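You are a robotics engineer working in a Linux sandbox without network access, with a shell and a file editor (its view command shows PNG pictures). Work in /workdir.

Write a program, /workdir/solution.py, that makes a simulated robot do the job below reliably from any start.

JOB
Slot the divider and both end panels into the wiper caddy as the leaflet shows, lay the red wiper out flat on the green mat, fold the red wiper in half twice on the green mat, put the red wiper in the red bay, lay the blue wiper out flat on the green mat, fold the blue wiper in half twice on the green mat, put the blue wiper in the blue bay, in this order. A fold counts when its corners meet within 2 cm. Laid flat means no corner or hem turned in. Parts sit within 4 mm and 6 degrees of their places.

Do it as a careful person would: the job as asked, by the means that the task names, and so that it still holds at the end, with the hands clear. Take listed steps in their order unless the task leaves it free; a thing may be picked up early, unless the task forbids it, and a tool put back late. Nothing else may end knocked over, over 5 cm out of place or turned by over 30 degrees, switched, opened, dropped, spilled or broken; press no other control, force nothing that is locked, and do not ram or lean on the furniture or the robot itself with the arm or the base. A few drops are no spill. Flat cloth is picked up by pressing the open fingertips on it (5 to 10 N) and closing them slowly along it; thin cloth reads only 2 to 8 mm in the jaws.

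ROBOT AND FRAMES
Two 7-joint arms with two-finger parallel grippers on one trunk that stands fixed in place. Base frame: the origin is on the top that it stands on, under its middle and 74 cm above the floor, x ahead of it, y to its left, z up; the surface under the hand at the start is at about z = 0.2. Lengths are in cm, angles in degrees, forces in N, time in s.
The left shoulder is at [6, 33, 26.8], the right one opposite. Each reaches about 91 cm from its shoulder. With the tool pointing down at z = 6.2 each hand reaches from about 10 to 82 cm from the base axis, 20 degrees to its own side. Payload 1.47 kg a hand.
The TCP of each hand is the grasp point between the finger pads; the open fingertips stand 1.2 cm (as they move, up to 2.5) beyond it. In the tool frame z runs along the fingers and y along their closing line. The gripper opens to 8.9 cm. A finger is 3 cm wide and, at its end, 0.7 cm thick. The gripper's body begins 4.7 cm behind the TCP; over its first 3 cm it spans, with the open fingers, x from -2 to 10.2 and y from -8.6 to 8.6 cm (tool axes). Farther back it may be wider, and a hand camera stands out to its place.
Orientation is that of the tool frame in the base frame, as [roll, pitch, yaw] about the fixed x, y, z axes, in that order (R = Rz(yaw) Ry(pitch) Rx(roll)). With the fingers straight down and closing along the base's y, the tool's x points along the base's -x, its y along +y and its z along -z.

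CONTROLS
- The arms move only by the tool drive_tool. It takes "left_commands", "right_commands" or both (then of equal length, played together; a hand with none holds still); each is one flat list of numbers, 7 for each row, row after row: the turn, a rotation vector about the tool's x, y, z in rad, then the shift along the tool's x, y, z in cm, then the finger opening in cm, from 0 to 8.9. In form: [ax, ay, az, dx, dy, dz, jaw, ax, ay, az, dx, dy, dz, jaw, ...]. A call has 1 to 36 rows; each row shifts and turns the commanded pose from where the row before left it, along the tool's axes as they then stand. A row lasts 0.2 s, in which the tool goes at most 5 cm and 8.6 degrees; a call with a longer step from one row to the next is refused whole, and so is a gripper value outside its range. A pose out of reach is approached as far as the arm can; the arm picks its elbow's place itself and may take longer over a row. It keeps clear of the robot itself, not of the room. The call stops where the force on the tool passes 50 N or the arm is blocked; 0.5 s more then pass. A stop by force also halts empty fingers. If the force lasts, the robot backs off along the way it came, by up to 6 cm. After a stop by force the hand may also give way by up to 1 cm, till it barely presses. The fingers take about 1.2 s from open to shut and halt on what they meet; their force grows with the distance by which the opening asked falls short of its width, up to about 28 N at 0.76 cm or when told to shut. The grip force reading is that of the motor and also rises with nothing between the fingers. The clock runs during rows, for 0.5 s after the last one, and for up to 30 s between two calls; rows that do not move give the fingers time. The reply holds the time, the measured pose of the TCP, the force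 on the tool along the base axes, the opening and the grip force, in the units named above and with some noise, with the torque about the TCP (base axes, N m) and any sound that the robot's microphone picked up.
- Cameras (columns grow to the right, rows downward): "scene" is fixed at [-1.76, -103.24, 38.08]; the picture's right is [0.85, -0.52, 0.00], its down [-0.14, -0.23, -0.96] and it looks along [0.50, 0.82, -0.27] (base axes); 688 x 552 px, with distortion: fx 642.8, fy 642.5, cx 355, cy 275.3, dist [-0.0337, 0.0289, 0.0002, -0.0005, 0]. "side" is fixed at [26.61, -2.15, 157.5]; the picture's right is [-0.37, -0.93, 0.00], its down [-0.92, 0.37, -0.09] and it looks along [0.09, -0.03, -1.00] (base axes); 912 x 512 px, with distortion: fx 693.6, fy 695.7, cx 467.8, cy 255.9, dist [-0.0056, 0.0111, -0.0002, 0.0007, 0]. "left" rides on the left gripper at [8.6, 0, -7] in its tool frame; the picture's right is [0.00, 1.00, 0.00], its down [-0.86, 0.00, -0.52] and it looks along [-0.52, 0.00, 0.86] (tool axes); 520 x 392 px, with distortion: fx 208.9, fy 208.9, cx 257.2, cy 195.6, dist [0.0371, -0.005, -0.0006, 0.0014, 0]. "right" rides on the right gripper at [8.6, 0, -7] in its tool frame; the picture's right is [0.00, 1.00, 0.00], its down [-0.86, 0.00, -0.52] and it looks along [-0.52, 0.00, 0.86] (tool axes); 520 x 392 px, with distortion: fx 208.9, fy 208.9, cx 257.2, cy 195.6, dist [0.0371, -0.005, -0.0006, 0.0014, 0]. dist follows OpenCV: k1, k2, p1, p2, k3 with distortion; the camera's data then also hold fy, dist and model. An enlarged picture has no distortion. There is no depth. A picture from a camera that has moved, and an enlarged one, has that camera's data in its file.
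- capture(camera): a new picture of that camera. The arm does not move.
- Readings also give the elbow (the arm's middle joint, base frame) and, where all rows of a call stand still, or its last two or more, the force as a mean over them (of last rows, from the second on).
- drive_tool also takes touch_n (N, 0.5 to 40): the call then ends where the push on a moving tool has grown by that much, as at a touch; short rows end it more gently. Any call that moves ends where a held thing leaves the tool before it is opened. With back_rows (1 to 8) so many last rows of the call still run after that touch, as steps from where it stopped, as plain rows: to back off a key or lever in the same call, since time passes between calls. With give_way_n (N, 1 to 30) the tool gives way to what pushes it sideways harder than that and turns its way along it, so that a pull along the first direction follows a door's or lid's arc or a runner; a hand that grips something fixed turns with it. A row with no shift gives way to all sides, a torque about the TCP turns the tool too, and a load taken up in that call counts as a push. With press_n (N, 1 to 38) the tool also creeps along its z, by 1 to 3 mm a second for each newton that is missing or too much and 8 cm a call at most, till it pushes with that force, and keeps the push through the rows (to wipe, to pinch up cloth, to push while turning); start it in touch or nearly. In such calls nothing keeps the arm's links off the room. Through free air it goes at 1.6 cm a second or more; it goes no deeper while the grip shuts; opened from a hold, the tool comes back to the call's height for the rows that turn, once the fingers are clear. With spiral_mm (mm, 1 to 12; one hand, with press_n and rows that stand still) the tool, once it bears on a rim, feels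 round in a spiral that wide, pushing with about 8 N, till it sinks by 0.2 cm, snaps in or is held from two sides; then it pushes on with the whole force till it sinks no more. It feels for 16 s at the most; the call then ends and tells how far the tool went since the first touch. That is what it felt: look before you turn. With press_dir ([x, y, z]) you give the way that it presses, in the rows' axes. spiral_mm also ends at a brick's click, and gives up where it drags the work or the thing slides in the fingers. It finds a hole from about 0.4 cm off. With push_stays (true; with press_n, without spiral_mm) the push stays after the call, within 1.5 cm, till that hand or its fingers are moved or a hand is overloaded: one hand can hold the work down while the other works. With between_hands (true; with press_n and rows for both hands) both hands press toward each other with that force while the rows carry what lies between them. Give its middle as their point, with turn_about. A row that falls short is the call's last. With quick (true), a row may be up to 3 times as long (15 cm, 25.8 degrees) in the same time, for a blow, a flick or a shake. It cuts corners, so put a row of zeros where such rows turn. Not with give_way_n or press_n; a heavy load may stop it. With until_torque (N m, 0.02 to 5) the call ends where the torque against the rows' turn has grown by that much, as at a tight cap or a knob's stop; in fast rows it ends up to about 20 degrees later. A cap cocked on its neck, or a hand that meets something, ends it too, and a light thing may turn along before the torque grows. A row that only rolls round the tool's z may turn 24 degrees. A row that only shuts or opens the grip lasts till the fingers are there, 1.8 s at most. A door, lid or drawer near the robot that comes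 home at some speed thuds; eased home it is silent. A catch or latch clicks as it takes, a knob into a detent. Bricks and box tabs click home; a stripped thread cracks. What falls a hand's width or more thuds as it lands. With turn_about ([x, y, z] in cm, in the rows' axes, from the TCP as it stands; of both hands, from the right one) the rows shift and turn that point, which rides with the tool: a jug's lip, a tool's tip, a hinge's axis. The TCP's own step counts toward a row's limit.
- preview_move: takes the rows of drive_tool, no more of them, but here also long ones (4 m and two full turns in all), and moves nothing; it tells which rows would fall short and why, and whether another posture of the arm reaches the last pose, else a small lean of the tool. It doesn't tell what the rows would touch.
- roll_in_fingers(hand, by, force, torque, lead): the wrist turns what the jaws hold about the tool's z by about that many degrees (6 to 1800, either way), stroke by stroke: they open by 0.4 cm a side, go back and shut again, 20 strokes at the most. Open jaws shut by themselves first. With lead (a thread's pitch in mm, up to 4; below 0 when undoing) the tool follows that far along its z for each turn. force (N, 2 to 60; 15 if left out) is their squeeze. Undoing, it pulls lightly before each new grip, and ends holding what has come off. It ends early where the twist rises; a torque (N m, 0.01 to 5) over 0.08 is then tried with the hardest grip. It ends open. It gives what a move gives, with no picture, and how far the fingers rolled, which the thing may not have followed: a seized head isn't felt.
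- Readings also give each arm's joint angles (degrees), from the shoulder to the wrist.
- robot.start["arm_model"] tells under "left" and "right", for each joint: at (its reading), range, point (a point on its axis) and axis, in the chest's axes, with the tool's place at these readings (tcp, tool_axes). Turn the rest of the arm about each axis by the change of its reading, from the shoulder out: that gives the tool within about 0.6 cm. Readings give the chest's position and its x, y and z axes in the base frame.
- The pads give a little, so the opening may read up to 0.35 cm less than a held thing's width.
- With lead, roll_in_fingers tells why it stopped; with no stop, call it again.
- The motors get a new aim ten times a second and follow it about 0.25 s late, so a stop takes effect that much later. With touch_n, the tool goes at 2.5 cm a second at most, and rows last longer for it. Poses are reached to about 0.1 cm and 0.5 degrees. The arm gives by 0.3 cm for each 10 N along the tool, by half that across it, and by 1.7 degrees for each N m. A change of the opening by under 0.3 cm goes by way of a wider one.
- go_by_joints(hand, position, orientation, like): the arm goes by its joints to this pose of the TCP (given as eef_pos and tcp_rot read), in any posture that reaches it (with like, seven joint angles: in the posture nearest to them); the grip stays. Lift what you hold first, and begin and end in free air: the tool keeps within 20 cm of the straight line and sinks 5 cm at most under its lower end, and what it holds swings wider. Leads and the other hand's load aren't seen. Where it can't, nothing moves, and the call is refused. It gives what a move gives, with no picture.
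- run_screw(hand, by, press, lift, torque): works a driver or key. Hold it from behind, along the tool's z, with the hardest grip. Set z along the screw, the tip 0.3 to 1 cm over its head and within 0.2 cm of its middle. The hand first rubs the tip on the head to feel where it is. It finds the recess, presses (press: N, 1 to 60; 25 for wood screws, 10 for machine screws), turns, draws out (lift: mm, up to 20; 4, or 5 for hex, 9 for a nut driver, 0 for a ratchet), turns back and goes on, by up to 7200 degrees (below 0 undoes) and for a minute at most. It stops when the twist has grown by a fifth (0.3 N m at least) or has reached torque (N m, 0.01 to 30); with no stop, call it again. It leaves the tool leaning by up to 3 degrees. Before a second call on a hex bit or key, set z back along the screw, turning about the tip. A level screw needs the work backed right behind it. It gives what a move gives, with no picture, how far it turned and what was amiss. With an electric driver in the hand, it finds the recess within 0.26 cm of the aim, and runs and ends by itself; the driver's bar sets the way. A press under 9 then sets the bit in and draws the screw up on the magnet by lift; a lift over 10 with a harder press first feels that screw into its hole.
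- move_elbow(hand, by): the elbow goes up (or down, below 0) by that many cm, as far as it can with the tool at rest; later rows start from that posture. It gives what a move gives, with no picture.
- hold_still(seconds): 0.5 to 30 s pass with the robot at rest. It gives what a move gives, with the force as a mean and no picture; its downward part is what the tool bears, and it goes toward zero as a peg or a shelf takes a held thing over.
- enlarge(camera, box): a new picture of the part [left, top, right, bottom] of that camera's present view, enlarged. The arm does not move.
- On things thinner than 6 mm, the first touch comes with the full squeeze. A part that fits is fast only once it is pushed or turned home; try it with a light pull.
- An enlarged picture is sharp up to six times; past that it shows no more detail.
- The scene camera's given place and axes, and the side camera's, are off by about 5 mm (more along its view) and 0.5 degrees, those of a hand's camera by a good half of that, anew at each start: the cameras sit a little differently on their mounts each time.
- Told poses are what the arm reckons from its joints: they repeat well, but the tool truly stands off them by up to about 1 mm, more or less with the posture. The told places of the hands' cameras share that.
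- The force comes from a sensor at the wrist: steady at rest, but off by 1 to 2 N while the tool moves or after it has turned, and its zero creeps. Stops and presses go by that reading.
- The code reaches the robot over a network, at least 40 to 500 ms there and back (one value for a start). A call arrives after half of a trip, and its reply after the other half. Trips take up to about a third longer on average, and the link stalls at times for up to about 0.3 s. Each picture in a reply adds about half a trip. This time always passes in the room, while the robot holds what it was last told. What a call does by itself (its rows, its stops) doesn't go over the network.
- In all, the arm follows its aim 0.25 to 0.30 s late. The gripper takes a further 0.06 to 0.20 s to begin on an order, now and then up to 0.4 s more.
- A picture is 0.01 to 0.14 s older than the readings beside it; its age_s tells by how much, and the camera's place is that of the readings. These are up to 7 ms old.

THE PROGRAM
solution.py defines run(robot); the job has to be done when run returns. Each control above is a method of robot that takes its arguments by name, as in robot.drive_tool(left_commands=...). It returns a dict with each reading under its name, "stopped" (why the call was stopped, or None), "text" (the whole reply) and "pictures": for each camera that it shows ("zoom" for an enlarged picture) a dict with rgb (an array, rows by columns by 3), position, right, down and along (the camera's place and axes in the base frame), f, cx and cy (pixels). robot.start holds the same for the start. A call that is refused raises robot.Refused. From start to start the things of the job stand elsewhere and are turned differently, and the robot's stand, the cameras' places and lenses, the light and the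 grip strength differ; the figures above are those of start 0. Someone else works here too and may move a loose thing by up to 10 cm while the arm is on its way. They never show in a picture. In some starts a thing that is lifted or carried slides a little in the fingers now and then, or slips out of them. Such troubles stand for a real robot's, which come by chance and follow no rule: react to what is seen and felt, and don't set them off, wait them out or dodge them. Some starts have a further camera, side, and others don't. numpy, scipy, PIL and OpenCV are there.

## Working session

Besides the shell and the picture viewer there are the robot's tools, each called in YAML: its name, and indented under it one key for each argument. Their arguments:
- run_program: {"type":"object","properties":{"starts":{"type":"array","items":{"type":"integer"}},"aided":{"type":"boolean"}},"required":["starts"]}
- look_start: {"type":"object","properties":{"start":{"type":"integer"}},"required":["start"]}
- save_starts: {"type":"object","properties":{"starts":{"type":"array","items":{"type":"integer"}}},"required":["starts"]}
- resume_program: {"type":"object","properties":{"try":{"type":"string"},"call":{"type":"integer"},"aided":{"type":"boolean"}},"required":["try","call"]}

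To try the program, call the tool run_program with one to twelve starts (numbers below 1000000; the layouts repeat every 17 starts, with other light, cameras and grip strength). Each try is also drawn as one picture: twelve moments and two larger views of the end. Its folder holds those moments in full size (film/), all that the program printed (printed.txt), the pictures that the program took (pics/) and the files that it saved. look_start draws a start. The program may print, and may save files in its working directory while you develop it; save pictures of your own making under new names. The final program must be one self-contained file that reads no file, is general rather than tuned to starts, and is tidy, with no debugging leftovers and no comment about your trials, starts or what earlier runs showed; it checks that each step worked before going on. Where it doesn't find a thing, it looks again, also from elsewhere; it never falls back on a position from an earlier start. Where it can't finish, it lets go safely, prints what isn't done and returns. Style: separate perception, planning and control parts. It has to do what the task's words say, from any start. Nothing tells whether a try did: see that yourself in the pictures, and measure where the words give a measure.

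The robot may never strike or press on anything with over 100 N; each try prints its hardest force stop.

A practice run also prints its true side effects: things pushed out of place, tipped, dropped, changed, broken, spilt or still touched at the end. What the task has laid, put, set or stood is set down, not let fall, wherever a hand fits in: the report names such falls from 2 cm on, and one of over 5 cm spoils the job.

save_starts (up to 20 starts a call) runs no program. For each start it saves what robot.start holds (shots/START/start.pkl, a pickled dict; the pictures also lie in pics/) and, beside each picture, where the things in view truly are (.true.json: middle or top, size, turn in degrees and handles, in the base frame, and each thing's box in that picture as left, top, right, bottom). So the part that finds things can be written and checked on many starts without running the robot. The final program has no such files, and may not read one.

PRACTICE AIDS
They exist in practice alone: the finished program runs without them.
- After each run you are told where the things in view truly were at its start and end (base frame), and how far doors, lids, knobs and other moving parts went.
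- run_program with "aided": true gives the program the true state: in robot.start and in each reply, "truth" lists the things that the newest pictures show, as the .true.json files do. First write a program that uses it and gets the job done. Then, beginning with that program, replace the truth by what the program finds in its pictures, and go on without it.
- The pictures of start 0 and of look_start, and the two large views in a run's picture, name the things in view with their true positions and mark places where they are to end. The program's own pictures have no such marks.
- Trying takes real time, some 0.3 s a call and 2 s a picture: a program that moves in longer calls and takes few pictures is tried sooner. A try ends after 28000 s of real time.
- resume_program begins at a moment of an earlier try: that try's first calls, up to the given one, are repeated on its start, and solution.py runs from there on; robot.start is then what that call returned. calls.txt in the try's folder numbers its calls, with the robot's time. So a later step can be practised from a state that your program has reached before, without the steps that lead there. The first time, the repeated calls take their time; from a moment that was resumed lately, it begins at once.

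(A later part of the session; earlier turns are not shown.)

run_program:
  starts: [6,8,10,0,1,2,3,4,7,12,14,15]
  aided: true

```text
start 6: the program ran to its end; ended at 1221 s after 709 calls; force stops 0; side effects: none; picture: runs/046_start6/film.png
truly, at the start (base frame, cm): caddy end panel middle [9.3, 13.3, 4.4], turned 1.0 degrees; caddy divider middle [26.6, 11.4, 2.7], turned -62.0 degrees; caddy end panel middle [39.5, 19.4, 4.5], turned -97.0 degrees; red wiper middle [19.0, 59.4, 1.9], its own corners [[20.7, 49.0, 0.1], [24.4, 58.6, 0.1], [22.7, 67.1, 0.5], [15.8, 51.3, 0.4]], 21% lying open; green mat top [42.3, 11.0, 0.2], turned 90.0 degrees; red bay top [27.6, -11.0, 0.6], turned 90.0 degrees; blue wiper middle [46.6, 60.1, 1.7], its own corners [[51.1, 51.1, 0.1], [48.9, 59.4, 0.1], [42.0, 73.2, 0.1], [52.5, 61.0, 0.1]], 24% lying open; blue bay top [45.4, -11.0, 0.6], turned 90.0 degrees; wiper caddy leaflet middle [57.0, 21.9, 13.5], turned -87.0 degrees; wiper caddy middle [36.5, -11.0, 3.0], turned -90.0 degrees
truly, at the end (base frame, cm): caddy end panel middle [18.8, -11.0, 4.9], turned 90.0 degrees; caddy divider middle [36.5, -11.0, 3.1], turned -90.0 degrees; caddy end panel middle [54.3, -10.9, 4.9], turned -90.0 degrees; red wiper middle [29.2, 23.4, 0.7], its own corners [[18.6, 9.2, 0.6], [41.8, 12.6, 1.4], [41.0, 37.0, 1.1], [19.6, 31.3, 0.3]], 84% lying open; green mat top [42.3, 11.0, 0.2], turned 90.0 degrees; red bay top [27.6, -11.0, 0.6], turned 90.0 degrees; blue wiper middle [46.6, 60.1, 1.7], its own corners [[51.1, 51.1, 0.1], [48.9, 59.4, 0.1], [42.0, 73.2, 0.1], [52.5, 61.0, 0.1]], 24% lying open; blue bay top [45.4, -11.0, 0.6], turned 90.0 degrees; yellow hose plug middle [35.2, -40.6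, 0.8], turned 0.0 degrees; blue hose plug middle [31.2, -34.1, 0.8], turned 0.0 degrees; blue hose plug middle [23.2, -34.1, 0.8], turned 0.0 degrees

start 8: the program ran to its end; ended at 1140 s after 597 calls; force stops 1, the hardest at 50 N; side effects: none; picture: runs/046_start8/film.png
truly, at the start (base frame, cm): caddy end panel middle [21.2, -15.0, 4.5], turned -45.0 degrees; caddy divider middle [33.1, -12.2, 2.7], turned -91.0 degrees; caddy end panel middle [44.5, -19.1, 4.5], turned 36.0 degrees; red wiper middle [27.4, 30.5, 2.1], its own corners [[31.1, 19.9, 0.1], [30.4, 31.7, 0.1], [27.9, 40.6, 0.1], [29.9, 25.3, 3.2]], 17% lying open; green mat top [47.3, -14.0, 0.2], turned 90.0 degrees; red bay top [32.6, -36.0, 0.6], turned 90.0 degrees; blue wiper middle [46.1, 36.5, 1.5], its own corners [[53.8, 29.2, 0.1], [49.5, 35.9, 0.1], [39.8, 46.4, 0.1], [49.5, 45.0, 0.1]], 28% lying open; blue bay top [50.4, -36.0, 0.6], turned 90.0 degrees; wiper caddy leaflet middle [63.4, -3.0, 13.5], turned -90.0 degrees; wiper caddy middle [41.5, -36.0, 3.0], turned -90.0 degrees
truly, at the end (base frame, cm): caddy end panel middle [23.7, -36.0, 4.9], turned -90.0 degrees; caddy divider middle [41.4, -35.9, 3.1], turned -90.0 degrees; caddy end panel middle [59.3, -36.1, 4.9], turned -90.0 degrees; red wiper middle [32.5, -35.4, 1.3], its own corners [[26.8, -29.2, 0.8], [26.9, -27.8, 0.7], [25.9, -28.6, 1.0], [25.1, -31.0, 2.0]], 27% lying open; green mat top [47.3, -14.0, 0.2], turned 90.0 degrees; red bay top [32.6, -36.0, 0.6], turned 90.0 degrees; blue wiper middle [33.1, -2.0, 0.6], its own corners [[22.1, 12.0, 0.3], [45.9, 10.8, 0.6], [46.5, -14.8, 0.8], [22.3, -15.1, 0.3]], 86% lying open; blue bay top [50.4, -36.0, 0.6], turned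 90.0 degrees; blue hose plug middle [36.2, -59.1, 0.8], turned 0.0 degrees; yellow hose plug middle [40.2, -65.6, 0.8], turned 0.0 degrees; red hose plug middle [32.2, -53.6, 0.8], turned 0.0 degrees; blue hose plug middle [28.2, -59.1, 0.8], turned 0.0 degrees; red hose plug middle [24.2, -53.6, 0.8], turned 0.0 degrees; wiper caddy middle [41.5, -36.0, 3.0], turned -90.0 degrees

start 10: the program ran to its end; ended at 1032 s after 517 calls; force stops 0; side effects: none; picture: runs/046_start10/film.png
truly, at the start (base frame, cm): caddy end panel middle [26.8, -19.4, 4.5], turned -109.0 degrees; caddy divider middle [36.5, -18.0, 2.7], turned 92.0 degrees; caddy end panel middle [45.8, -22.2, 4.5], turned 66.0 degrees; red wiper middle [24.8, 23.6, 1.9], its own corners [[32.4, 15.6, 0.1], [27.7, 26.2, 0.1], [20.4, 32.9, 0.1], [26.6, 17.5, 0.2]], 21% lying open; green mat top [47.3, -24.0, 0.2], turned 90.0 degrees; red bay top [32.6, -46.0, 0.6], turned 90.0 degrees; blue wiper middle [51.5, 23.1, 1.4], its own corners [[58.7, 16.3, 0.1], [54.4, 22.8, 0.1], [45.7, 35.2, 0.1], [47.5, 17.0, 0.7]], 29% lying open; blue bay top [50.4, -46.0, 0.6], turned 90.0 degrees; wiper caddy leaflet middle [63.4, -13.0, 13.5], turned -90.0 degrees; wiper caddy middle [41.5, -46.0, 3.0], turned -90.0 degrees
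truly, at the end (base frame, cm): caddy end panel middle [23.6, -45.9, 4.9], turned -90.0 degrees; caddy divider middle [41.4, -46.0, 3.1], turned 90.0 degrees; caddy end panel middle [59.3, -45.9, 4.9], turned 90.0 degrees; red wiper middle [29.2, -5.1, 0.9], its own corners [[19.4, -18.5, 0.1], [41.1, -12.0, 2.4], [34.5, 8.1, 0.3], [21.8, 3.7, 1.1]], 65% lying open; green mat top [47.3, -24.0, 0.2], turned 90.0 degrees; red bay top [32.6, -46.0, 0.6], turned 90.0 degrees; blue wiper middle [51.5, 23.1, 1.4], its own corners [[58.7, 16.3, 0.1], [54.4, 22.8, 0.1], [45.7, 35.2, 0.1], [47.5, 17.0, 0.7]], 29% lying open; blue bay top [50.4, -46.0, 0.6], turned 90.0 degrees; red hose plug middle [32.2, -63.6, 0.8], turned 0.0 degrees; blue hose plug middle [36.2, -69.1, 0.8], turned 0.0 degrees; wiper caddy middle [41.5, -46.0, 3.0], turned -90.0 degrees; blue hose plug middle [28.2, -69.1, 0.8], turned 0.0 degrees; yellow hose plug middle [40.2, -75.6, 0.8], turned 0.0 degrees; red hose plug middle [24.2, -63.6, 0.8], turned 0.0 degrees

start 0: the program ran to its end; ended at 1041 s after 540 calls; force stops 0; side effects: none; picture: runs/046_start0/film.png
truly, at the start (base frame, cm): caddy end panel middle [24.2, -4.3, 4.5], turned -141.0 degrees; caddy divider middle [24.1, -22.2, 2.7], turned 8.0 degrees; caddy end panel middle [41.3, -18.9, 4.5], turned -111.0 degrees; red wiper middle [25.8, 26.7, 1.8], its own corners [[33.6, 17.7, 0.1], [29.2, 27.1, 0.1], [24.3, 36.8, 0.1], [23.5, 18.6, 0.6]], 24% lying open; green mat top [47.3, -19.0, 0.2], turned 90.0 degrees; red bay top [32.6, -41.0, 0.6], turned 90.0 degrees; blue wiper middle [53.6, 26.9, 1.7], its own corners [[60.3, 21.1, 0.1], [55.9, 27.6, 0.1], [44.2, 37.1, 0.1], [54.5, 22.0, 2.5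]], 24% lying open; blue bay top [50.4, -41.0, 0.6], turned 90.0 degrees; wiper caddy leaflet middle [61.0, -8.4, 13.5], turned -91.0 degrees; wiper caddy middle [41.5, -41.0, 3.0], turned -90.0 degrees
truly, at the end (base frame, cm): caddy end panel middle [23.7, -41.0, 4.9], turned -90.0 degrees; caddy divider middle [41.5, -40.9, 3.1], turned 90.0 degrees; caddy end panel middle [59.4, -40.9, 4.9], turned -90.0 degrees; red wiper middle [25.6, 4.3, 1.2], its own corners [[37.6, 18.3, 0.8], [18.3, 6.7, 0.1], [18.9, -12.0, 0.8], [20.2, 10.4, 0.1]], 39% lying open; green mat top [47.3, -19.0, 0.2], turned 90.0 degrees; red bay top [32.6, -41.0, 0.6], turned 90.0 degrees; blue wiper middle [53.6, 26.9, 1.7], its own corners [[60.3, 21.1, 0.1], [55.9, 27.6, 0.1], [44.2, 37.1, 0.1], [54.5, 22.0, 2.5]], 24% lying open; blue bay top [50.4, -41.0, 0.6], turned 90.0 degrees; blue hose plug middle [36.2, -64.1, 0.8], turned 0.0 degrees; red hose plug middle [32.2, -58.6, 0.8], turned 0.0 degrees; yellow hose plug middle [40.2, -70.6, 0.8], turned 0.0 degrees; blue hose plug middle [28.2, -64.1, 0.8], turned 0.0 degrees; red hose plug middle [24.2, -58.6, 0.8], turned 0.0 degrees; wiper caddy middle [41.5, -41.0, 3.0], turned -90.0 degrees

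start 1: the program ran to its end; ended at 1185 s after 610 calls; force stops 0; side effects: none; picture: runs/046_start1/film.png
truly, at the start (base frame, cm): caddy end panel middle [24.4, 17.2, 4.5], turned -65.0 degrees; caddy divider middle [33.5, 17.5, 2.7], turned -90.0 degrees; caddy end panel middle [39.8, 21.9, 4.5], turned -101.0 degrees; red wiper middle [26.6, 66.8, 1.5], its own corners [[33.6, 58.0, 0.1], [30.1, 69.7, 0.1], [23.1, 75.2, 0.1], [26.1, 56.8, 0.1]], 31% lying open; green mat top [47.2, 16.0, 0.2], turned 90.0 degrees; red bay top [32.6, -6.0, 0.6], turned 90.0 degrees; blue wiper middle [57.4, 59.4, 1.3], its own corners [[60.5, 51.7, 0.1], [59.1, 59.2, 0.1], [51.5, 72.2, 0.1], [64.9, 64.2, 0.3]], 29% lying open; blue bay top [50.4, -6.0, 0.6], turned 90.0 degrees; wiper caddy middle [41.5, -6.0, 3.0], turned -90.0 degrees; wiper caddy leaflet middle [61.2, 27.1, 13.5], turned -86.0 degrees; red hose plug middle [32.2, -23.6, 0.8], turned 0.0 degrees; red hose plug middle [24.2, -23.6, 0.8], turned 0.0 degrees; blue hose plug middle [36.2, -29.1, 0.8], turned 0.0 degrees
truly, at the end (base frame, cm): caddy end panel middle [23.8, -6.0, 4.9], turned -90.0 degrees; caddy divider middle [41.6, -5.9, 3.1], turned -90.0 degrees; caddy end panel middle [59.3, -6.0, 4.9], turned 90.0 degrees; red wiper middle [27.3, 28.1, 0.7], its own corners [[38.6, 41.4, 0.3], [38.7, 19.6, 2.5], [16.3, 15.4, 0.1], [17.3, 35.7, 0.1]], 80% lying open; green mat top [47.2, 16.0, 0.2], turned 90.0 degrees; red bay top [32.6, -6.0, 0.6], turned 90.0 degrees; blue wiper middle [57.4, 59.4, 1.3], its own corners [[60.5, 51.7, 0.1], [59.1, 59.2, 0.1], [51.5, 72.2, 0.1], [64.9, 64.2, 0.3]], 29% lying open; blue bay top [50.4, -6.0, 0.6], turned 90.0 degrees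; yellow hose plug middle [40.2, -35.6, 0.8], turned 0.0 degrees; blue hose plug middle [36.2, -29.1, 0.8], turned 0.0 degrees

start 2: the program ran to its end; ended at 1048 s after 533 calls; force stops 0; side effects: none; picture: runs/046_start2/film.png
truly, at the start (base frame, cm): caddy end panel middle [22.1, 10.6, 4.5], turned -141.0 degrees; caddy divider middle [33.1, 14.1, 2.7], turned -89.0 degrees; caddy end panel middle [42.9, 12.2, 4.5], turned 126.0 degrees; red wiper middle [24.7, 58.3, 1.9], its own corners [[26.5, 47.4, 0.1], [28.6, 57.8, 0.1], [28.3, 65.0, 0.1], [19.0, 51.0, 1.1]], 22% lying open; green mat top [47.3, 6.0, 0.2], turned 90.0 degrees; red bay top [32.6, -16.0, 0.6], turned 90.0 degrees; blue wiper middle [48.6, 58.7, 1.7], its own corners [[55.7, 53.1, 0.1], [51.6, 59.7, 0.1], [41.6, 69.6, 0.1], [43.7, 51.8, 0.1]], 27% lying open; blue bay top [50.4, -16.0, 0.6], turned 90.0 degrees; wiper caddy leaflet middle [61.6, 16.7, 13.5], turned -88.0 degrees; wiper caddy middle [41.5, -16.0, 3.0], turned -90.0 degrees
truly, at the end (base frame, cm): caddy end panel middle [23.7, -15.9, 4.9], turned -90.0 degrees; caddy divider middle [41.6, -16.0, 3.1], turned -90.0 degrees; caddy end panel middle [59.4, -16.0, 4.9], turned 90.0 degrees; red wiper middle [32.9, -17.3, 1.2], its own corners [[39.9, -11.8, 1.5], [39.3, -10.5, 2.0], [38.7, -10.5, 1.0], [38.7, -10.5, 0.7]], 26% lying open; green mat top [47.3, 6.0, 0.2], turned 90.0 degrees; red bay top [32.6, -16.0, 0.6], turned 90.0 degrees; blue wiper middle [39.4, 20.0, 1.3], its own corners [[26.8, 20.2, 2.5], [35.3, 28.6, 0.5], [39.4, 22.8, 0.3], [41.8, 4.4, 0.3]], 48% lying open; blue bay top [50.4, -16.0, 0.6], turned 90.0 degrees; yellow hose plug middle [40.2, -45.6,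 0.8], turned 0.0 degrees; blue hose plug middle [36.2, -39.1, 0.8], turned 0.0 degrees; blue hose plug middle [28.2, -39.1, 0.8], turned 0.0 degrees; red hose plug middle [32.2, -33.6, 0.8], turned 0.0 degrees; red hose plug middle [24.2, -33.6, 0.8], turned 0.0 degrees

start 3: the program ran to its end; ended at 1228 s after 680 calls; force stops 1, the hardest at 50 N; side effects: none; picture: runs/046_start3/film.png
truly, at the start (base frame, cm): caddy end panel middle [14.8, -17.3, 4.3], turned -69.0 degrees; caddy divider middle [32.6, -12.7, 2.7], turned -108.0 degrees; caddy end panel middle [46.4, -9.1, 4.5], turned -79.0 degrees; red wiper middle [24.8, 32.2, 1.8], its own corners [[31.3, 23.4, 0.1], [29.3, 35.7, 0.1], [24.4, 39.7, 0.5], [21.5, 26.3, 0.1]], 22% lying open; green mat top [47.3, -14.0, 0.2], turned 90.0 degrees; red bay top [32.6, -36.0, 0.6], turned 90.0 degrees; blue wiper middle [49.8, 26.6, 2.3], its own corners [[55.6, 20.0, 0.1], [50.6, 27.8, 0.1], [39.9, 36.8, 0.4], [52.4, 22.9, 4.0]], 19% lying open; blue bay top [50.4, -36.0, 0.6], turned 90.0 degrees; wiper caddy leaflet middle [63.1, -2.0, 13.5], turned -89.0 degrees; wiper caddy middle [41.5, -36.0, 3.0], turned -90.0 degrees
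truly, at the end (base frame, cm): caddy end panel middle [23.7, -36.1, 4.9], turned -90.0 degrees; caddy divider middle [41.5, -35.9, 3.1], turned -90.0 degrees; caddy end panel middle [59.3, -36.1, 4.9], turned -90.0 degrees; red wiper middle [32.6, -36.8, 1.0], its own corners [[38.7, -30.4, 0.8], [38.6, -30.6, 1.5], [38.8, -29.7, 1.5], [38.4, -29.8, 0.7]], 26% lying open; green mat top [47.3, -14.0, 0.2], turned 90.0 degrees; red bay top [32.6, -36.0, 0.6], turned 90.0 degrees; blue wiper middle [50.6, -35.7, 1.0], its own corners [[56.1, -28.2, 0.9], [56.5, -28.7, 2.0], [57.7, -30.1, 1.6], [55.8, -28.7, 0.7]], 27% lying open; blue bay top [50.4, -36.0, 0.6], turned 90.0 degrees; blue hose plug middle [36.2, -59.1, 0.8], turned 0.0 degrees; yellow hose plug middle [40.2, -65.6, 0.8], turned 0.0 degrees; red hose plug middle [32.2, -53.6, 0.8], turned 0.0 degrees; blue hose plug middle [28.2, -59.1, 0.8], turned 0.0 degrees; red hose plug middle [24.2, -53.6, 0.8], turned 0.0 degrees; wiper caddy middle [41.5, -36.0, 3.0], turned -90.0 degrees

start 4: the program ran to its end; ended at 1204 s after 672 calls; force stops 0; side effects: none; picture: runs/046_start4/film.png
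truly, at the start (base frame, cm): caddy end panel middle [33.7, 2.2, 4.5], turned -95.0 degrees; caddy divider middle [26.9, -6.1, 2.7], turned -80.0 degrees; caddy end panel middle [41.9, -5.1, 4.5], turned -85.0 degrees; red wiper middle [25.4, 42.4, 2.4], its own corners [[29.9, 32.9, 0.1], [28.5, 42.2, 0.1], [25.5, 51.0, 0.1], [27.3, 38.0, 2.9]], 16% lying open; green mat top [42.3, -9.0, 0.2], turned 90.0 degrees; red bay top [27.6, -31.0, 0.6], turned 90.0 degrees; blue wiper middle [49.2, 39.0, 1.7], its own corners [[57.4, 37.2, 0.1], [50.4, 41.9, 0.1], [40.3, 47.1, 0.1], [49.8, 33.3, 3.4]], 21% lying open; blue bay top [45.4, -31.0, 0.6], turned 90.0 degrees; wiper caddy leaflet middle [56.9, 1.8, 13.5], turned -94.0 degrees; wiper caddy middle [36.5, -31.0, 3.0], turned -90.0 degrees
truly, at the end (base frame, cm): caddy end panel middle [18.7, -30.9, 4.9], turned -90.0 degrees; caddy divider middle [36.5, -31.1, 3.1], turned -90.0 degrees; caddy end panel middle [54.2, -31.0, 4.9], turned -90.0 degrees; red wiper middle [27.4, -31.8, 1.2], its own corners [[21.7, -24.1, 1.4], [21.6, -24.4, 1.1], [21.3, -25.4, 0.7], [21.2, -25.8, 1.5]], 25% lying open; green mat top [42.3, -9.0, 0.2], turned 90.0 degrees; red bay top [27.6, -31.0, 0.6], turned 90.0 degrees; blue wiper middle [45.8, -30.9, 1.4], its own corners [[52.5, -23.6, 0.7], [49.9, -25.2, 0.7], [52.4, -27.1, 2.1], [51.5, -23.4, 1.0]], 26% lying open; blue bay top [45.4, -31.0, 0.6], turned 90.0 degrees; yellow hose plug middle [35.2, -60.6, 0.8], turned 0.0 degrees; blue hose plug middle [31.2, -54.1, 0.8], turned 0.0 degrees; red hose plug middle [27.2, -48.6, 0.8], turned 0.0 degrees; blue hose plug middle [23.2, -54.1, 0.8], turned 0.0 degrees; red hose plug middle [19.2, -48.6, 0.8], turned 0.0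 degrees; wiper caddy middle [36.5, -31.0, 3.0], turned -90.0 degrees

start 7: the program ran to its end; ended at 1532 s after 865 calls; force stops 1, the hardest at 50 N; side effects: none; picture: runs/046_start7/film.png
truly, at the start (base frame, cm): caddy end panel middle [21.6, -24.5, 4.5], turned -87.0 degrees; caddy divider middle [27.4, -26.2, 2.7], turned -86.0 degrees; caddy end panel middle [38.3, -22.3, 4.5], turned -103.0 degrees; red wiper middle [19.4, 16.5, 1.8], its own corners [[25.9, 7.4, 0.1], [23.4, 17.1, 0.2], [16.8, 25.7, 0.1], [17.6, 7.4, 0.9]], 25% lying open; green mat top [42.3, -29.0, 0.2], turned 90.0 degrees; red bay top [27.6, -51.0, 0.6], turned 90.0 degrees; blue wiper middle [47.9, 16.2, 1.6], its own corners [[55.1, 9.0, 0.1], [49.9, 16.0, 0.1], [42.8, 28.9, 0.1], [40.2, 9.3, 0.1]], 30% lying open; blue bay top [45.4, -51.0, 0.6], turned 90.0 degrees; wiper caddy leaflet middle [58.4, -18.0, 13.5], turned -90.0 degrees; wiper caddy middle [36.5, -51.0, 3.0], turned -90.0 degrees; red hose plug middle [27.2, -68.6, 0.8], turned 0.0 degrees; blue hose plug middle [31.2, -74.1, 0.8], turned 0.0 degrees
truly, at the end (base frame, cm): caddy end panel middle [18.7, -50.9, 4.9], turned 90.0 degrees; caddy divider middle [36.5, -51.0, 3.1], turned -90.0 degrees; caddy end panel middle [54.3, -51.0, 4.9], turned -90.0 degrees; red wiper middle [27.9, -50.8, 1.1], its own corners [[33.1, -42.6, 1.4], [32.7, -42.9, 1.3], [33.5, -44.1, 0.7], [33.1, -44.0, 1.4]], 26% lying open; green mat top [42.3, -29.0, 0.2], turned 90.0 degrees; red bay top [27.6, -51.0, 0.6], turned 90.0 degrees; blue wiper middle [47.9, 16.2, 1.6], its own corners [[55.1, 9.0, 0.1], [49.9, 16.0, 0.1], [42.8, 28.9, 0.1], [40.2, 9.3, 0.1]], 30% lying open; blue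 bay top [45.4, -51.0, 0.6], turned 90.0 degrees; wiper caddy middle [36.5, -51.0, 3.0], turned -90.0 degrees; red hose plug middle [27.2, -68.6, 0.8], turned 0.0 degrees; blue hose plug middle [31.2, -74.1, 0.8], turned 0.0 degrees; yellow hose plug middle [35.2, -80.6, 0.8], turned 0.0 degrees; blue hose plug middle [23.2, -74.1, 0.8], turned 0.0 degrees; red hose plug middle [19.2, -68.6, 0.8], turned 0.0 degrees

start 12: the program ran to its end; ended at 1138 s after 755 calls; force stops 0; side effects: none; picture: runs/046_start12/film.png
truly, at the start (base frame, cm): caddy end panel middle [30.2, 3.1, 4.5], turned 78.0 degrees; caddy divider middle [10.2, -6.7, 2.5], turned 75.0 degrees; caddy end panel middle [42.8, 2.0, 4.5], turned -108.0 degrees; red wiper middle [27.8, 40.0, 2.0], its own corners [[32.9, 30.8, 0.1], [32.4, 41.0, 0.1], [27.8, 48.3, 0.1], [28.5, 31.5, 1.0]], 19% lying open; green mat top [47.3, -4.0, 0.2], turned 90.0 degrees; red bay top [32.6, -26.0, 0.6], turned 90.0 degrees; blue wiper middle [55.4, 47.7, 1.6], its own corners [[62.7, 41.0, 0.1], [55.3, 46.1, 0.1], [50.8, 57.8, 0.1], [58.5, 55.6, 0.1]], 26% lying open; blue bay top [50.4, -26.0, 0.6], turned 90.0 degrees; wiper caddy leaflet middle [62.8, 7.1, 13.5], turned -87.0 degrees; wiper caddy middle [41.5, -26.0, 3.0], turned -90.0 degrees
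truly, at the end (base frame, cm): caddy end panel middle [23.7, -25.9, 4.9], turned 90.0 degrees; caddy divider middle [41.5, -26.0, 3.1], turned 90.0 degrees; caddy end panel middle [59.3, -25.9, 4.9], turned 90.0 degrees; red wiper middle [38.5, 18.2, 2.2], its own corners [[34.0, 17.3, 0.3], [39.3, 29.3, 0.1], [43.9, 18.2, 4.9], [41.3, 4.8, 0.3]], 31% lying open; green mat top [47.3, -4.0, 0.2], turned 90.0 degrees; red bay top [32.6, -26.0, 0.6], turned 90.0 degrees; blue wiper middle [55.4, 47.7, 1.6], its own corners [[62.7, 41.0, 0.1], [55.3, 46.1, 0.1], [50.8, 57.8, 0.1], [58.5, 55.6, 0.1]], 26% lying open; blue bay top [50.4, -26.0, 0.6], turned 90.0 degrees; yellow hose plug middle [40.2, -55.6, 0.8], turned 0.0 degrees; blue hose plug middle [36.2, -49.1, 0.8], turned 0.0 degrees; blue hose plug middle [28.2, -49.1, 0.8], turned 0.0 degrees; red hose plug middle [32.2, -43.6, 0.8], turned 0.0 degrees; red hose plug middle [24.2, -43.6, 0.8], turned 0.0 degrees

start 14: the program ran to its end; ended at 1303 s after 963 calls; force stops 0; side effects: none; picture: runs/046_start14/film.png
truly, at the start (base frame, cm): caddy end panel middle [20.4, -16.2, 4.4], turned 27.0 degrees; caddy divider middle [34.5, -25.3, 2.7], turned 81.0 degrees; caddy end panel middle [48.0, -15.7, 4.5], turned -100.0 degrees; red wiper middle [25.6, 23.3, 1.8], its own corners [[32.1, 13.6, 0.1], [29.0, 25.7, 0.1], [23.1, 33.1, 0.1], [23.0, 14.1, 1.4]], 23% lying open; green mat top [47.3, -24.0, 0.2], turned 90.0 degrees; red bay top [32.6, -46.0, 0.6], turned 90.0 degrees; blue wiper middle [56.1, 22.1, 1.6], its own corners [[63.5, 14.5, 0.2], [58.9, 21.6, 0.1], [49.2, 33.8, 0.1], [56.0, 18.0, 2.8]], 25% lying open; blue bay top [50.4, -46.0, 0.6], turned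 90.0 degrees; wiper caddy middle [41.5, -46.0, 3.0], turned -90.0 degrees; wiper caddy leaflet middle [63.5, -12.3, 13.5], turned -91.0 degrees
truly, at the end (base frame, cm): caddy end panel middle [23.8, -45.9, 4.9], turned -90.0 degrees; caddy divider middle [41.6, -46.0, 3.1], turned 90.0 degrees; caddy end panel middle [59.4, -45.9, 4.9], turned -90.0 degrees; red wiper middle [32.2, -6.2, 1.0], its own corners [[36.3, -12.0, 1.4], [38.6, -12.3, 1.3], [39.6, -12.3, 0.7], [38.6, -12.2, 0.3]], 26% lying open; green mat top [47.3, -24.0, 0.2], turned 90.0 degrees; red bay top [32.6, -46.0, 0.6], turned 90.0 degrees; blue wiper middle [53.5, 34.9, 1.5], its own corners [[65.2, 37.1, 0.2], [56.0, 37.4, 0.1], [39.9, 35.0, 0.1], [55.8, 33.1, 5.0]], 26% lying open; blue bay top [50.4, -46.0, 0.6], turned 90.0 degrees; wiper caddy middle [41.5, -46.0, 3.0], turned -90.0 degrees; wiper caddy leaflet middle [61.1, 11.9, 13.4], turned -95.0 degrees
Stopped: the red wiper does not come to lie flat. Not done: flatten, fold and stow the red wiper; flatten, fold and stow the blue wiper.

start 15: the program ran to its end; ended at 1287 s after 673 calls; force stops 1, the hardest at 50 N; side effects: none; picture: runs/046_start15/film.png
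truly, at the start (base frame, cm): caddy end panel middle [21.7, -16.8, 4.5], turned -168.0 degrees; caddy divider middle [24.9, -3.0, 2.7], turned 51.0 degrees; caddy end panel middle [42.9, -10.2, 4.5], turned 36.0 degrees; red wiper middle [30.6, 40.6, 2.0], its own corners [[35.1, 30.8, 0.1], [32.9, 40.9, 0.1], [32.0, 49.7, 0.1], [28.4, 32.5, 0.6]], 20% lying open; green mat top [47.3, -9.0, 0.2], turned 90.0 degrees; red bay top [32.6, -31.0, 0.6], turned 90.0 degrees; blue wiper middle [50.4, 33.9, 1.8], its own corners [[58.5, 27.3, 0.1], [52.8, 33.8, 0.1], [40.0, 42.8, 0.1], [56.3, 40.3, 0.6]], 28% lying open; blue bay top [50.4, -31.0, 0.6], turned 90.0 degrees; wiper caddy leaflet middle [63.0, 3.0, 13.5], turned -90.0 degrees; wiper caddy middle [41.5, -31.0, 3.0], turned -90.0 degrees
truly, at the end (base frame, cm): caddy end panel middle [23.7, -30.9, 4.9], turned 90.0 degrees; caddy divider middle [41.5, -31.0, 3.1], turned 90.0 degrees; caddy end panel middle [59.4, -31.0, 4.9], turned -90.0 degrees; red wiper middle [32.6, -32.3, 1.3], its own corners [[26.5, -26.1, 1.2], [27.6, -26.2, 2.7], [26.6, -24.9, 0.7], [27.0, -24.9, 0.9]], 24% lying open; green mat top [47.3, -9.0, 0.2], turned 90.0 degrees; red bay top [32.6, -31.0, 0.6], turned 90.0 degrees; blue wiper middle [40.1, 0.3, 0.8], its own corners [[34.1, 6.6, 0.3], [33.4, 6.0, 0.3], [33.4, 7.4, 1.0], [34.1, 6.4, 1.7]], 27% lying open; blue bay top [50.4, -31.0, 0.6], turned 90.0 degrees; yellow hose plug middle [40.2, -60.6, 0.8], turned 0.0 degrees; blue hose plug middle [36.2, -54.1, 0.8], turned 0.0 degrees; blue hose plug middle [28.2, -54.1, 0.8], turned 0.0 degrees; red hose plug middle [32.2, -48.6, 0.8], turned 0.0 degrees; red hose plug middle [24.2, -48.6, 0.8], turned 0.0 degrees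; wiper caddy middle [41.5, -31.0, 3.0], turned -90.0 degrees
```

```bash
cd /workdir; for s in 6 8 10 0 1 2 3 4 7 12 14 15; do echo "== $s"; grep -E "> flatten|> fold|folded[0-9]|SWEEP|RESULT|TROUB|> unstow|> take_out|> right|right_panel|> move_aside|Error" runs/046_start$s/log.txt | sed -E 's/depths.*GAPS/GAPS/; s/TRUE.*//' | cut -c1-130 | awk '{k=$0; sub(/^ *[0-9.]+ +/,"",k); if(k!=p) print; p=k}' | head -42; done
```

```text
== 6
 207.8 > flatten red
 801.9   TROUBLE in stroke a pose was out of reach
    if late(LIMIT) and STATE.get('stage') == 0: raise TimeoutError
TimeoutError
== 8
 118.5   TROUBLE in slot_panel stopped in row 10 (right hand): the held thing left the tool; the commanded pose is now the measure
 118.5   TROUBLE in insert stopped in row 10 (right hand): the held thing left the tool; the commanded pose is now the measured on
 231.5 > flatten red
 491.7 > fold red
 543.0   folded1 #37 misfit 0.7 GAPS [1.1, 1.7, 26.4, 27.2, 27.7, 28.5]
 543.0 > fold red
 608.7   folded2 #40 misfit 1.2 GAPS [0.8, 1.2, 1.4, 1.4, 2.6, 2.6]
 608.7   SWEEP variant 1
 621.2   folded3 #43 misfit 1.1 GAPS [0.8, 1.2, 1.4, 1.4, 2.6, 2.6]
 660.5   bay_content RESULT bay #48 [15.3, 15.3] [7.6, 8.2] GAPS [1.1, 1.3, 1.4, 2.7, 2.8, 3.9] 
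 660.5 > flatten blue
    if late(LIMIT) and STATE.get('stage') == 0: raise TimeoutError
TimeoutError
== 10
 209.9 > flatten red
    if late(LIMIT) and STATE.get('stage') == 0: raise TimeoutError
TimeoutError
== 0
 194.3 > flatten red
    if late(LIMIT) and STATE.get('stage') == 0: raise TimeoutError
TimeoutError
== 1
  62.5 > move_aside
 290.0 > flatten red
 529.6   TROUBLE in stroke a pose was out of reach
 659.2 > fold red
 703.2   folded1 #41 misfit 0.8 GAPS [0.2, 0.6, 27.5, 27.6, 27.6, 27.7]
 703.2 > fold red
 770.2   folded2 #44 misfit 6.6 GAPS [0.5, 1.1, 1.8, 2.1, 2.6, 2.7]
 770.2 > flatten red
    if late(LIMIT) and STATE.get('stage') == 0: raise TimeoutError
TimeoutError
== 2
 211.5 > flatten red
 415.2 > fold red
 469.8   folded1 #30 misfit 0.8 GAPS [0.8, 0.8, 26.7, 27.3, 27.5, 28.1]
 469.8 > fold red
 535.6   folded2 #33 misfit 0.8 GAPS [0.6, 0.6, 0.7, 0.9, 1.1, 1.3]
 535.6   SWEEP variant 2
 553.5   folded3 #36 misfit 0.9 GAPS [0.6, 0.6, 0.7, 0.9, 1.1, 1.3]
 593.2   bay_content RESULT bay #41 [15.1, 15.2] [7.6, 8.7] GAPS [0.3, 1.2, 1.4, 1.5, 1.8, 1.9] 
 593.2 > flatten blue
    if late(LIMIT) and STATE.get('stage') == 0: raise TimeoutError
TimeoutError
== 3
 198.8 > flatten red
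 521.8 > fold red
 578.0   folded1 #40 misfit 0.7 GAPS [0.5, 1.6, 26.1, 26.6, 27.2, 27.7]
 578.0 > fold red
 645.4   folded2 #43 misfit 1.2 GAPS [0.2, 0.7, 0.8, 0.9, 1.0, 1.2]
 645.4   SWEEP variant 0
 653.6   folded3 #46 misfit 1.2 GAPS [0.2, 0.7, 0.8, 0.9, 1.0, 1.2]
 690.4   bay_content RESULT bay #51 [14.2, 15.1] [7.4, 8.7] GAPS [0.7, 0.7, 0.9, 0.9, 1.0, 1.1] 
 690.4 > flatten blue
1053.4 > fold blue
1109.2   folded1 #77 misfit 0.6 GAPS [0.5, 1.2, 26.8, 27.2, 27.5, 27.9]
1109.2 > fold blue
1174.9   folded2 #80 misfit 0.9 GAPS [0.4, 0.6, 1.3, 1.3, 1.4, 1.5]
1174.9   SWEEP variant 1
1183.6   folded3 #83 misfit 0.9 GAPS [0.4, 0.6, 1.3, 1.3, 1.4, 1.5]
1225.2   bay_content RESULT bay #88 [15.4, 14.7] [7.8, 7.9] GAPS [0.6, 1.3, 1.5, 1.9, 2.5, 2.6] 
== 4
 221.3 > flatten red
 412.6 > fold red
 468.8   folded1 #30 misfit 0.8 GAPS [0.5, 0.5, 27.2, 27.6, 27.7, 28.1]
 468.8 > fold red
 544.1   folded2 #33 misfit 1.2 GAPS [0.3, 0.5, 0.8, 1.0, 1.1, 1.1]
 544.1   SWEEP variant 1
 560.4   folded3 #36 misfit 1.2 GAPS [0.3, 0.5, 0.8, 1.0, 1.1, 1.1]
 600.5   bay_content RESULT bay #41 [15.4, 14.4] [7.6, 8.4] GAPS [0.4, 0.9, 1.1, 1.5, 1.5, 1.8] 
 600.5 > flatten blue
1024.5 > fold blue
1077.2   folded1 #68 misfit 0.3 GAPS [0.8, 1.0, 26.5, 26.9, 27.3, 27.7]
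1077.2 > fold blue
1146.0   folded2 #71 misfit 0.9 GAPS [0.3, 1.3, 1.4, 1.9, 2.5, 2.5]
1146.0   SWEEP variant 2
1163.1   folded3 #74 misfit 0.9 GAPS [0.3, 1.3, 1.4, 1.9, 2.5, 2.5]
1201.7   bay_content RESULT bay #79 [14.3, 15.0] [7.4, 7.5] GAPS [1.1, 2.4, 3.1, 3.4, 3.8, 4.0] 
== 7
 169.5   TROUBLE in insert the end panel does not go into its slot
 365.1 > flatten red
 711.9   TROUBLE in see_wiper the red wiper was not found
 894.0 > fold red
 949.6   folded1 #57 misfit 0.7 GAPS [0.2, 0.5, 27.1, 27.2, 27.5, 27.6]
 949.6 > fold red
 997.1   TROUBLE in fold the pinch missed the cloth
1005.5 > flatten red
1362.9   TROUBLE in see_wiper the red wiper was not found
1370.5 > fold red
1417.9   folded1 #76 misfit 0.7 GAPS [0.1, 0.7, 27.4, 27.5, 27.7, 27.8]
1417.9 > fold red
1478.5   folded2 #79 misfit 1.7 GAPS [0.3, 0.6, 0.7, 0.7, 1.0, 1.2]
1478.5   SWEEP variant 2
1491.6   folded3 #82 misfit 1.7 GAPS [0.3, 0.6, 0.7, 0.7, 1.0, 1.2]
1529.3   bay_content RESULT bay #87 [14.2, 15.7] [8.0, 8.7] GAPS [0.5, 0.8, 1.2, 1.4, 1.6, 1.7] 
1529.3 > flatten blue
    if late(LIMIT) and STATE.get('stage') == 0: raise TimeoutError
TimeoutError
== 12
 190.3 > flatten red
 352.2   TROUBLE in lay_from_tip stopped in row 8 (right hand): the arm was blocked; the commanded pose is now the measured one
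 381.0   TROUBLE in lay_from_tip stopped in row 13 (left hand): the arm was blocked; the commanded pose is now the measured one
 412.4   TROUBLE in lay_from_tip stopped in row 5 (left hand): the held thing left the tool; the commanded pose is now the measure
 437.6   TROUBLE in lay_from_tip stopped in row 6 (left hand): the held thing left the tool; the commanded pose is now the measure
 462.4   TROUBLE in lay_from_tip stopped in row 17 (left hand): the held thing left the tool; the commanded pose is now the measur
 500.5   TROUBLE in lay_from_tip stopped in row 4 (left hand): the held thing left the tool; the commanded pose is now the measure
 528.1   TROUBLE in lay_from_tip stopped in row 6 (left hand): the held thing left the tool; the commanded pose is now the measure
 555.2   TROUBLE in lay_from_tip stopped in row 12 (left hand): the held thing left the tool; the commanded pose is now the measur
 576.0   TROUBLE in lay_from_tip stopped in row 9 (left hand): the held thing left the tool; the commanded pose is now the measure
 604.8   TROUBLE in lay_from_tip stopped in row 13 (left hand): the arm was blocked; the commanded pose is now the measured one
 626.9   TROUBLE in lay_from_tip stopped in row 13 (left hand): the held thing left the tool; the commanded pose is now the measur
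 653.8   TROUBLE in lay_from_tip stopped in row 11 (left hand): the held thing left the tool; the commanded pose is now the measur
 682.5   TROUBLE in lay_from_tip stopped in row 14 (left hand): the held thing left the tool; the commanded pose is now the measur
 712.0   TROUBLE in lay_from_tip stopped in row 10 (right hand): the held thing left the tool; the commanded pose is now the measu
 746.0   TROUBLE in lay_from_tip stopped in row 8 (left hand): the held thing left the tool; the commanded pose is now the measure
 829.8   TROUBLE in lay_from_tip stopped in row 11 (left hand): the held thing left the tool; the commanded pose is now the measur
 857.2   TROUBLE in lay_from_tip stopped in row 8 (left hand): the held thing left the tool; the commanded pose is now the measure
 878.5   TROUBLE in lay_from_tip stopped in row 9 (left hand): the held thing left the tool; the commanded pose is now the measure
 902.1   TROUBLE in lay_from_tip stopped in row 7 (left hand): the held thing left the tool; the commanded pose is now the measure
 922.6   TROUBLE in lay_from_tip stopped in row 11 (left hand): the held thing left the tool; the commanded pose is now the measur
 949.5   TROUBLE in lay_from_tip stopped in row 8 (left hand): the held thing left the tool; the commanded pose is now the measure
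1006.5   TROUBLE in lay_from_tip stopped in row 12 (left hand): the held thing left the tool; the commanded pose is now the measur
1042.4   TROUBLE in lay_from_tip stopped in row 8 (right hand): the held thing left the tool; the commanded pose is now the measur
1076.8   TROUBLE in lay_from_tip stopped in row 9 (left hand): the held thing left the tool; the commanded pose is now the measure
1107.0   TROUBLE in lay_from_tip stopped in row 8 (left hand): the held thing left the tool; the commanded pose is now the measure
1132.3   TROUBLE in lay_from_tip stopped in row 10 (left hand): the held thing left the tool; the commanded pose is now the measur
    if late(LIMIT) and STATE.get('stage') == 0: raise TimeoutError
TimeoutError
== 14
 159.2   TROUBLE in insert the end panel does not go into its slot
 233.1   TROUBLE in slot_panel stopped in row 8 (right hand): the held thing left the tool; the commanded pose is now the measured
 233.1   TROUBLE in insert stopped in row 8 (right hand): the held thing left the tool; the commanded pose is now the measured one
 284.8   TROUBLE in slot_panel stopped in row 8 (right hand): the held thing left the tool; the commanded pose is now the measured
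 284.8   TROUBLE in insert stopped in row 8 (right hand): the held thing left the tool; the commanded pose is now the measured one
 366.8 > flatten red
 633.1 > fold red
 688.0   folded1 #45 misfit 0.8 GAPS [0.4, 0.7, 26.8, 26.9, 27.6, 27.7]
 688.0 > fold red
 750.6   TROUBLE in fold a pose was out of reach
 753.8 > flatten red
 772.5   TROUBLE in lay_from_tip a pose was out of reach
1301.3   TROUBLE in flatten the red wiper does not come to lie flat
== 15
 230.3 > flatten red
 542.0   TROUBLE in stroke stopped in row 3 (left hand): the force on the tool passed its limit at 50 N (the readings are from aft
 692.5 > fold red
 748.3   folded1 #46 misfit 0.5 GAPS [0.7, 1.4, 26.7, 27.2, 27.3, 27.8]
 748.3 > fold red
 822.6   folded2 #49 misfit 0.8 GAPS [0.7, 0.8, 1.3, 2.0, 2.0, 2.4]
 822.6   SWEEP variant 2
 841.8   folded3 #52 misfit 0.9 GAPS [0.7, 0.8, 1.3, 2.0, 2.0, 2.4]
 881.9   bay_content RESULT bay #57 [15.0, 14.2] [7.9, 8.5] GAPS [0.4, 1.3, 1.3, 1.9, 2.3, 2.6] 
 881.9 > flatten blue
1157.7 > fold blue
1216.2   folded1 #75 misfit 0.3 GAPS [0.8, 1.7, 25.7, 26.2, 27.0, 27.4]
1216.2 > fold blue
1282.7   folded2 #78 misfit 8.4 GAPS [0.9, 1.3, 1.4, 1.4, 1.6, 1.6]
1282.7 > flatten blue
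    if late(LIMIT) and STATE.get('stage') == 0: raise TimeoutError
TimeoutError
```

```bash
cd /workdir; cat tools/seq.py | head -30; python tools/seq.py 046 6 10 0 1 8 2 3 4 7 15 2>&1 | cut -c1-900
```

```text
import sys,re
# seq.py prefix starts...: compact sequence of the cloth work
for st in sys.argv[2:]:
    L=open(f'/workdir/runs/{sys.argv[1]}_start{st}/log.txt').read().split('\n'); out=[]; on=False; pend=None; tr=None
    for i,l in enumerate(L):
        t=l[:6].strip()
        if '> flatten' in l: on=True
        if not on: continue
        if k:=re.search(r'see_wiper #(\d+) . cover ([\d.]+) fault ([\d.]+)',l):
            if 'folded' not in ''.join(L[i+1:i+3]): out.append(f"{k[2][1:4] if k[2][0]=='0' else '1.0'}"+(f"/{k[3]}" if float(k[2])>.8 else ''))
            tr=None
        elif k:=re.search(r'pair (\w) at .* off \[(.*?)\]',l): pend=k[1]; out.append('?')
        elif 'hang turn' in l and pend: out[len(out)-1-out[::-1].index('?')]=pend; pend=None
        elif '> lay_from_tip' in l: out.append('K'); pend=None
        elif 'stroke True' in l: out.append('S')
        elif 'IRON' in l: out.append('I')
        elif 'PUTBACK' in l: out.append('PUTBACK')
        elif k:=re.search(r'> (stow|unstow|flatten) (\w)',l): out.append({'stow':'STOW','unstow':'UNSTOW','flatten':f'\n  {t[:-2]}{k[2]}|'}[k[1]]); pend=None
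        elif k:=re.search(r'folded([12]) #(\d+) misfit ([-\d.]+).*GAPS \[(.*)\]',l):
            g=k[4].split(', '); out.append(f"F{k[1]}#{k[2]}:{k[3]}<{g[1] if k[1]=='1' else g[5]}>")
        elif k:=re.search(r'RESULT bay #(\d+).*GAPS \[(.*?)\]',l): out.append(f"BAY#{k[1]}<{k[2].split(', ')[5]}>")
        elif (k:=re.search(r'TROUBLE in \w+ (.*)',l)) and k[1]!=tr: tr=k[1]; out.append('!'+re.sub(r'the |stopped in row \d+ ','',k[1])[:26].replace(' ','_'))
        elif 'end; real' in l: out.append(f'END {t[:-2]}')
    print('==',st,' '.join(out))
== 6 
  207r| .20 K .46 D .43 ? H .44 K .40 D .43 ? H .77 H .84/3.5 S .91/3.0 S .92/2.0 S .91/2.8 S .86/5.0 H .87/3.0 !a_pose_was_out_of_reach .91/3.8 ? K .65 D .58 H .81/4.1 H .77 H .85/3.8 H .77 ? H END 1221
== 10 
  209r| .20 K .37 D .29 H .39 K .32 D .20 H .16 K .36 D .43 ? H .34 ? K .29 D .40 H .41 ? H .28 K .38 D .53 H END 1032
== 0 
  194r| .23 K .44 D .41 ? H .44 H .42 H .42 K .36 D .42 K .33 D .42 H .91/3.5 H .83/4.5 H .87/3.3 H .82/5.0 ? K .36 D .49 K .33 D .36 H END 1041
== 1 
  290r| .31 K .44 D .50 H .87/2.7 S .91/2.1 H .87/2.7 !a_pose_was_out_of_reach .94/1.4 S .97/1.1 I .98/0.8 I .98/0.8 F1#41:0.8<0.6> F2#44:6.6<2.7> 
  770r| .26 ? H .27 H .27 ? K .25 ? K .22 K .26 K .30 D .35 ? ? H END 1185
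== 8 
  231r| .16 K .39 D .50 H .70 H .81/4.0 S .95/1.7 S .98/0.8 I .98/0.5 F1#37:0.7<1.7> F2#40:1.2<2.6> STOW BAY#48<3.9> 
  660b| .26 K .25 D .34 H .53 H .73 ? H .56 K .74 H .82/3.9 ? H END 1140
== 2 
  211r| .22 K .43 D .36 H .87/3.0 S .95/1.5 S .96/1.0 F1#30:0.8<0.8> F2#33:0.8<1.3> STOW BAY#41<1.9> 
  593b| .25 K .27 D .33 ? H .22 K .29 D .35 ? H .39 H .47 ? ? K .46 D END 1047
== 3 
  198r| .22 K .40 D .40 H .91/3.6 H .84/3.4 S .99/1.1 I 1.0/1.3 I .99/1.4 S 1.0/1.3 S 1.0/0.6 F1#40:0.7<1.6> F2#43:1.2<1.2> STOW BAY#51<1.1> 
  690b| .18 K .50 D .51 H .82/3.8 H .84/3.4 S .99/1.1 I .99/1.2 I .99/1.2 S .99/1.5 S .99/1.4 S 1.0/0.5 F1#77:0.6<1.2> F2#80:0.9<1.5> STOW BAY#88<2.6> END 1228
== 4 
  221r| .15 K .40 D .38 ? H .88/2.8 S .97/1.3 I 1.0/0.5 F1#30:0.8<0.5> F2#33:1.2<1.1> STOW BAY#41<1.8> 
  600b| .17 K .27 D .27 ? ? K .26 ? K .26 D .37 ? H .79 H .86/2.9 S .99/0.9 I .98/1.5 I .98/0.8 F1#68:0.3<1.0> F2#71:0.9<2.5> STOW BAY#79<4.0> END 1204
== 7 
  365r| .24 K .49 D .53 ? H .62 H .81/4.0 S .97/1.5 I .98/1.9 I .99/2.5 I .99/2.6 S 1.0/2.2 S !red_wiper_was_not_found .97/1.4 I S .97/1.4 I ? H .90/2.1 S 1.0/0.5 I 1.0/0.4 F1#57:0.7<0.5> !pinch_missed_cloth 
  1005r| .47 H .53 H .60 ? K .68 H .77 H .89/2.5 S .99/1.0 I !red_wiper_was_not_found .99/0.3 F1#76:0.7<0.7> F2#79:1.7<1.2> STOW BAY#87<1.7> 
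  1529b| END 1531
== 15 
  230r| .19 K .37 D .38 H .80/4.3 H .81/4.0 S .97/1.6 I .99/1.6 I .98/1.9 !(left_hand):_force_on_tool .99/1.7 S .94/2.3 S .92/2.5 H .91/2.0 S .98/0.9 I .99/0.5 F1#46:0.5<1.4> F2#49:0.8<2.4> STOW BAY#57<2.6> 
  881b| .26 K .39 D .43 H .60 H .82/3.8 S .98/0.7 I .98/0.6 F1#75:0.3<1.7> F2#78:8.4<1.6> 
  1282b| END 1287
```

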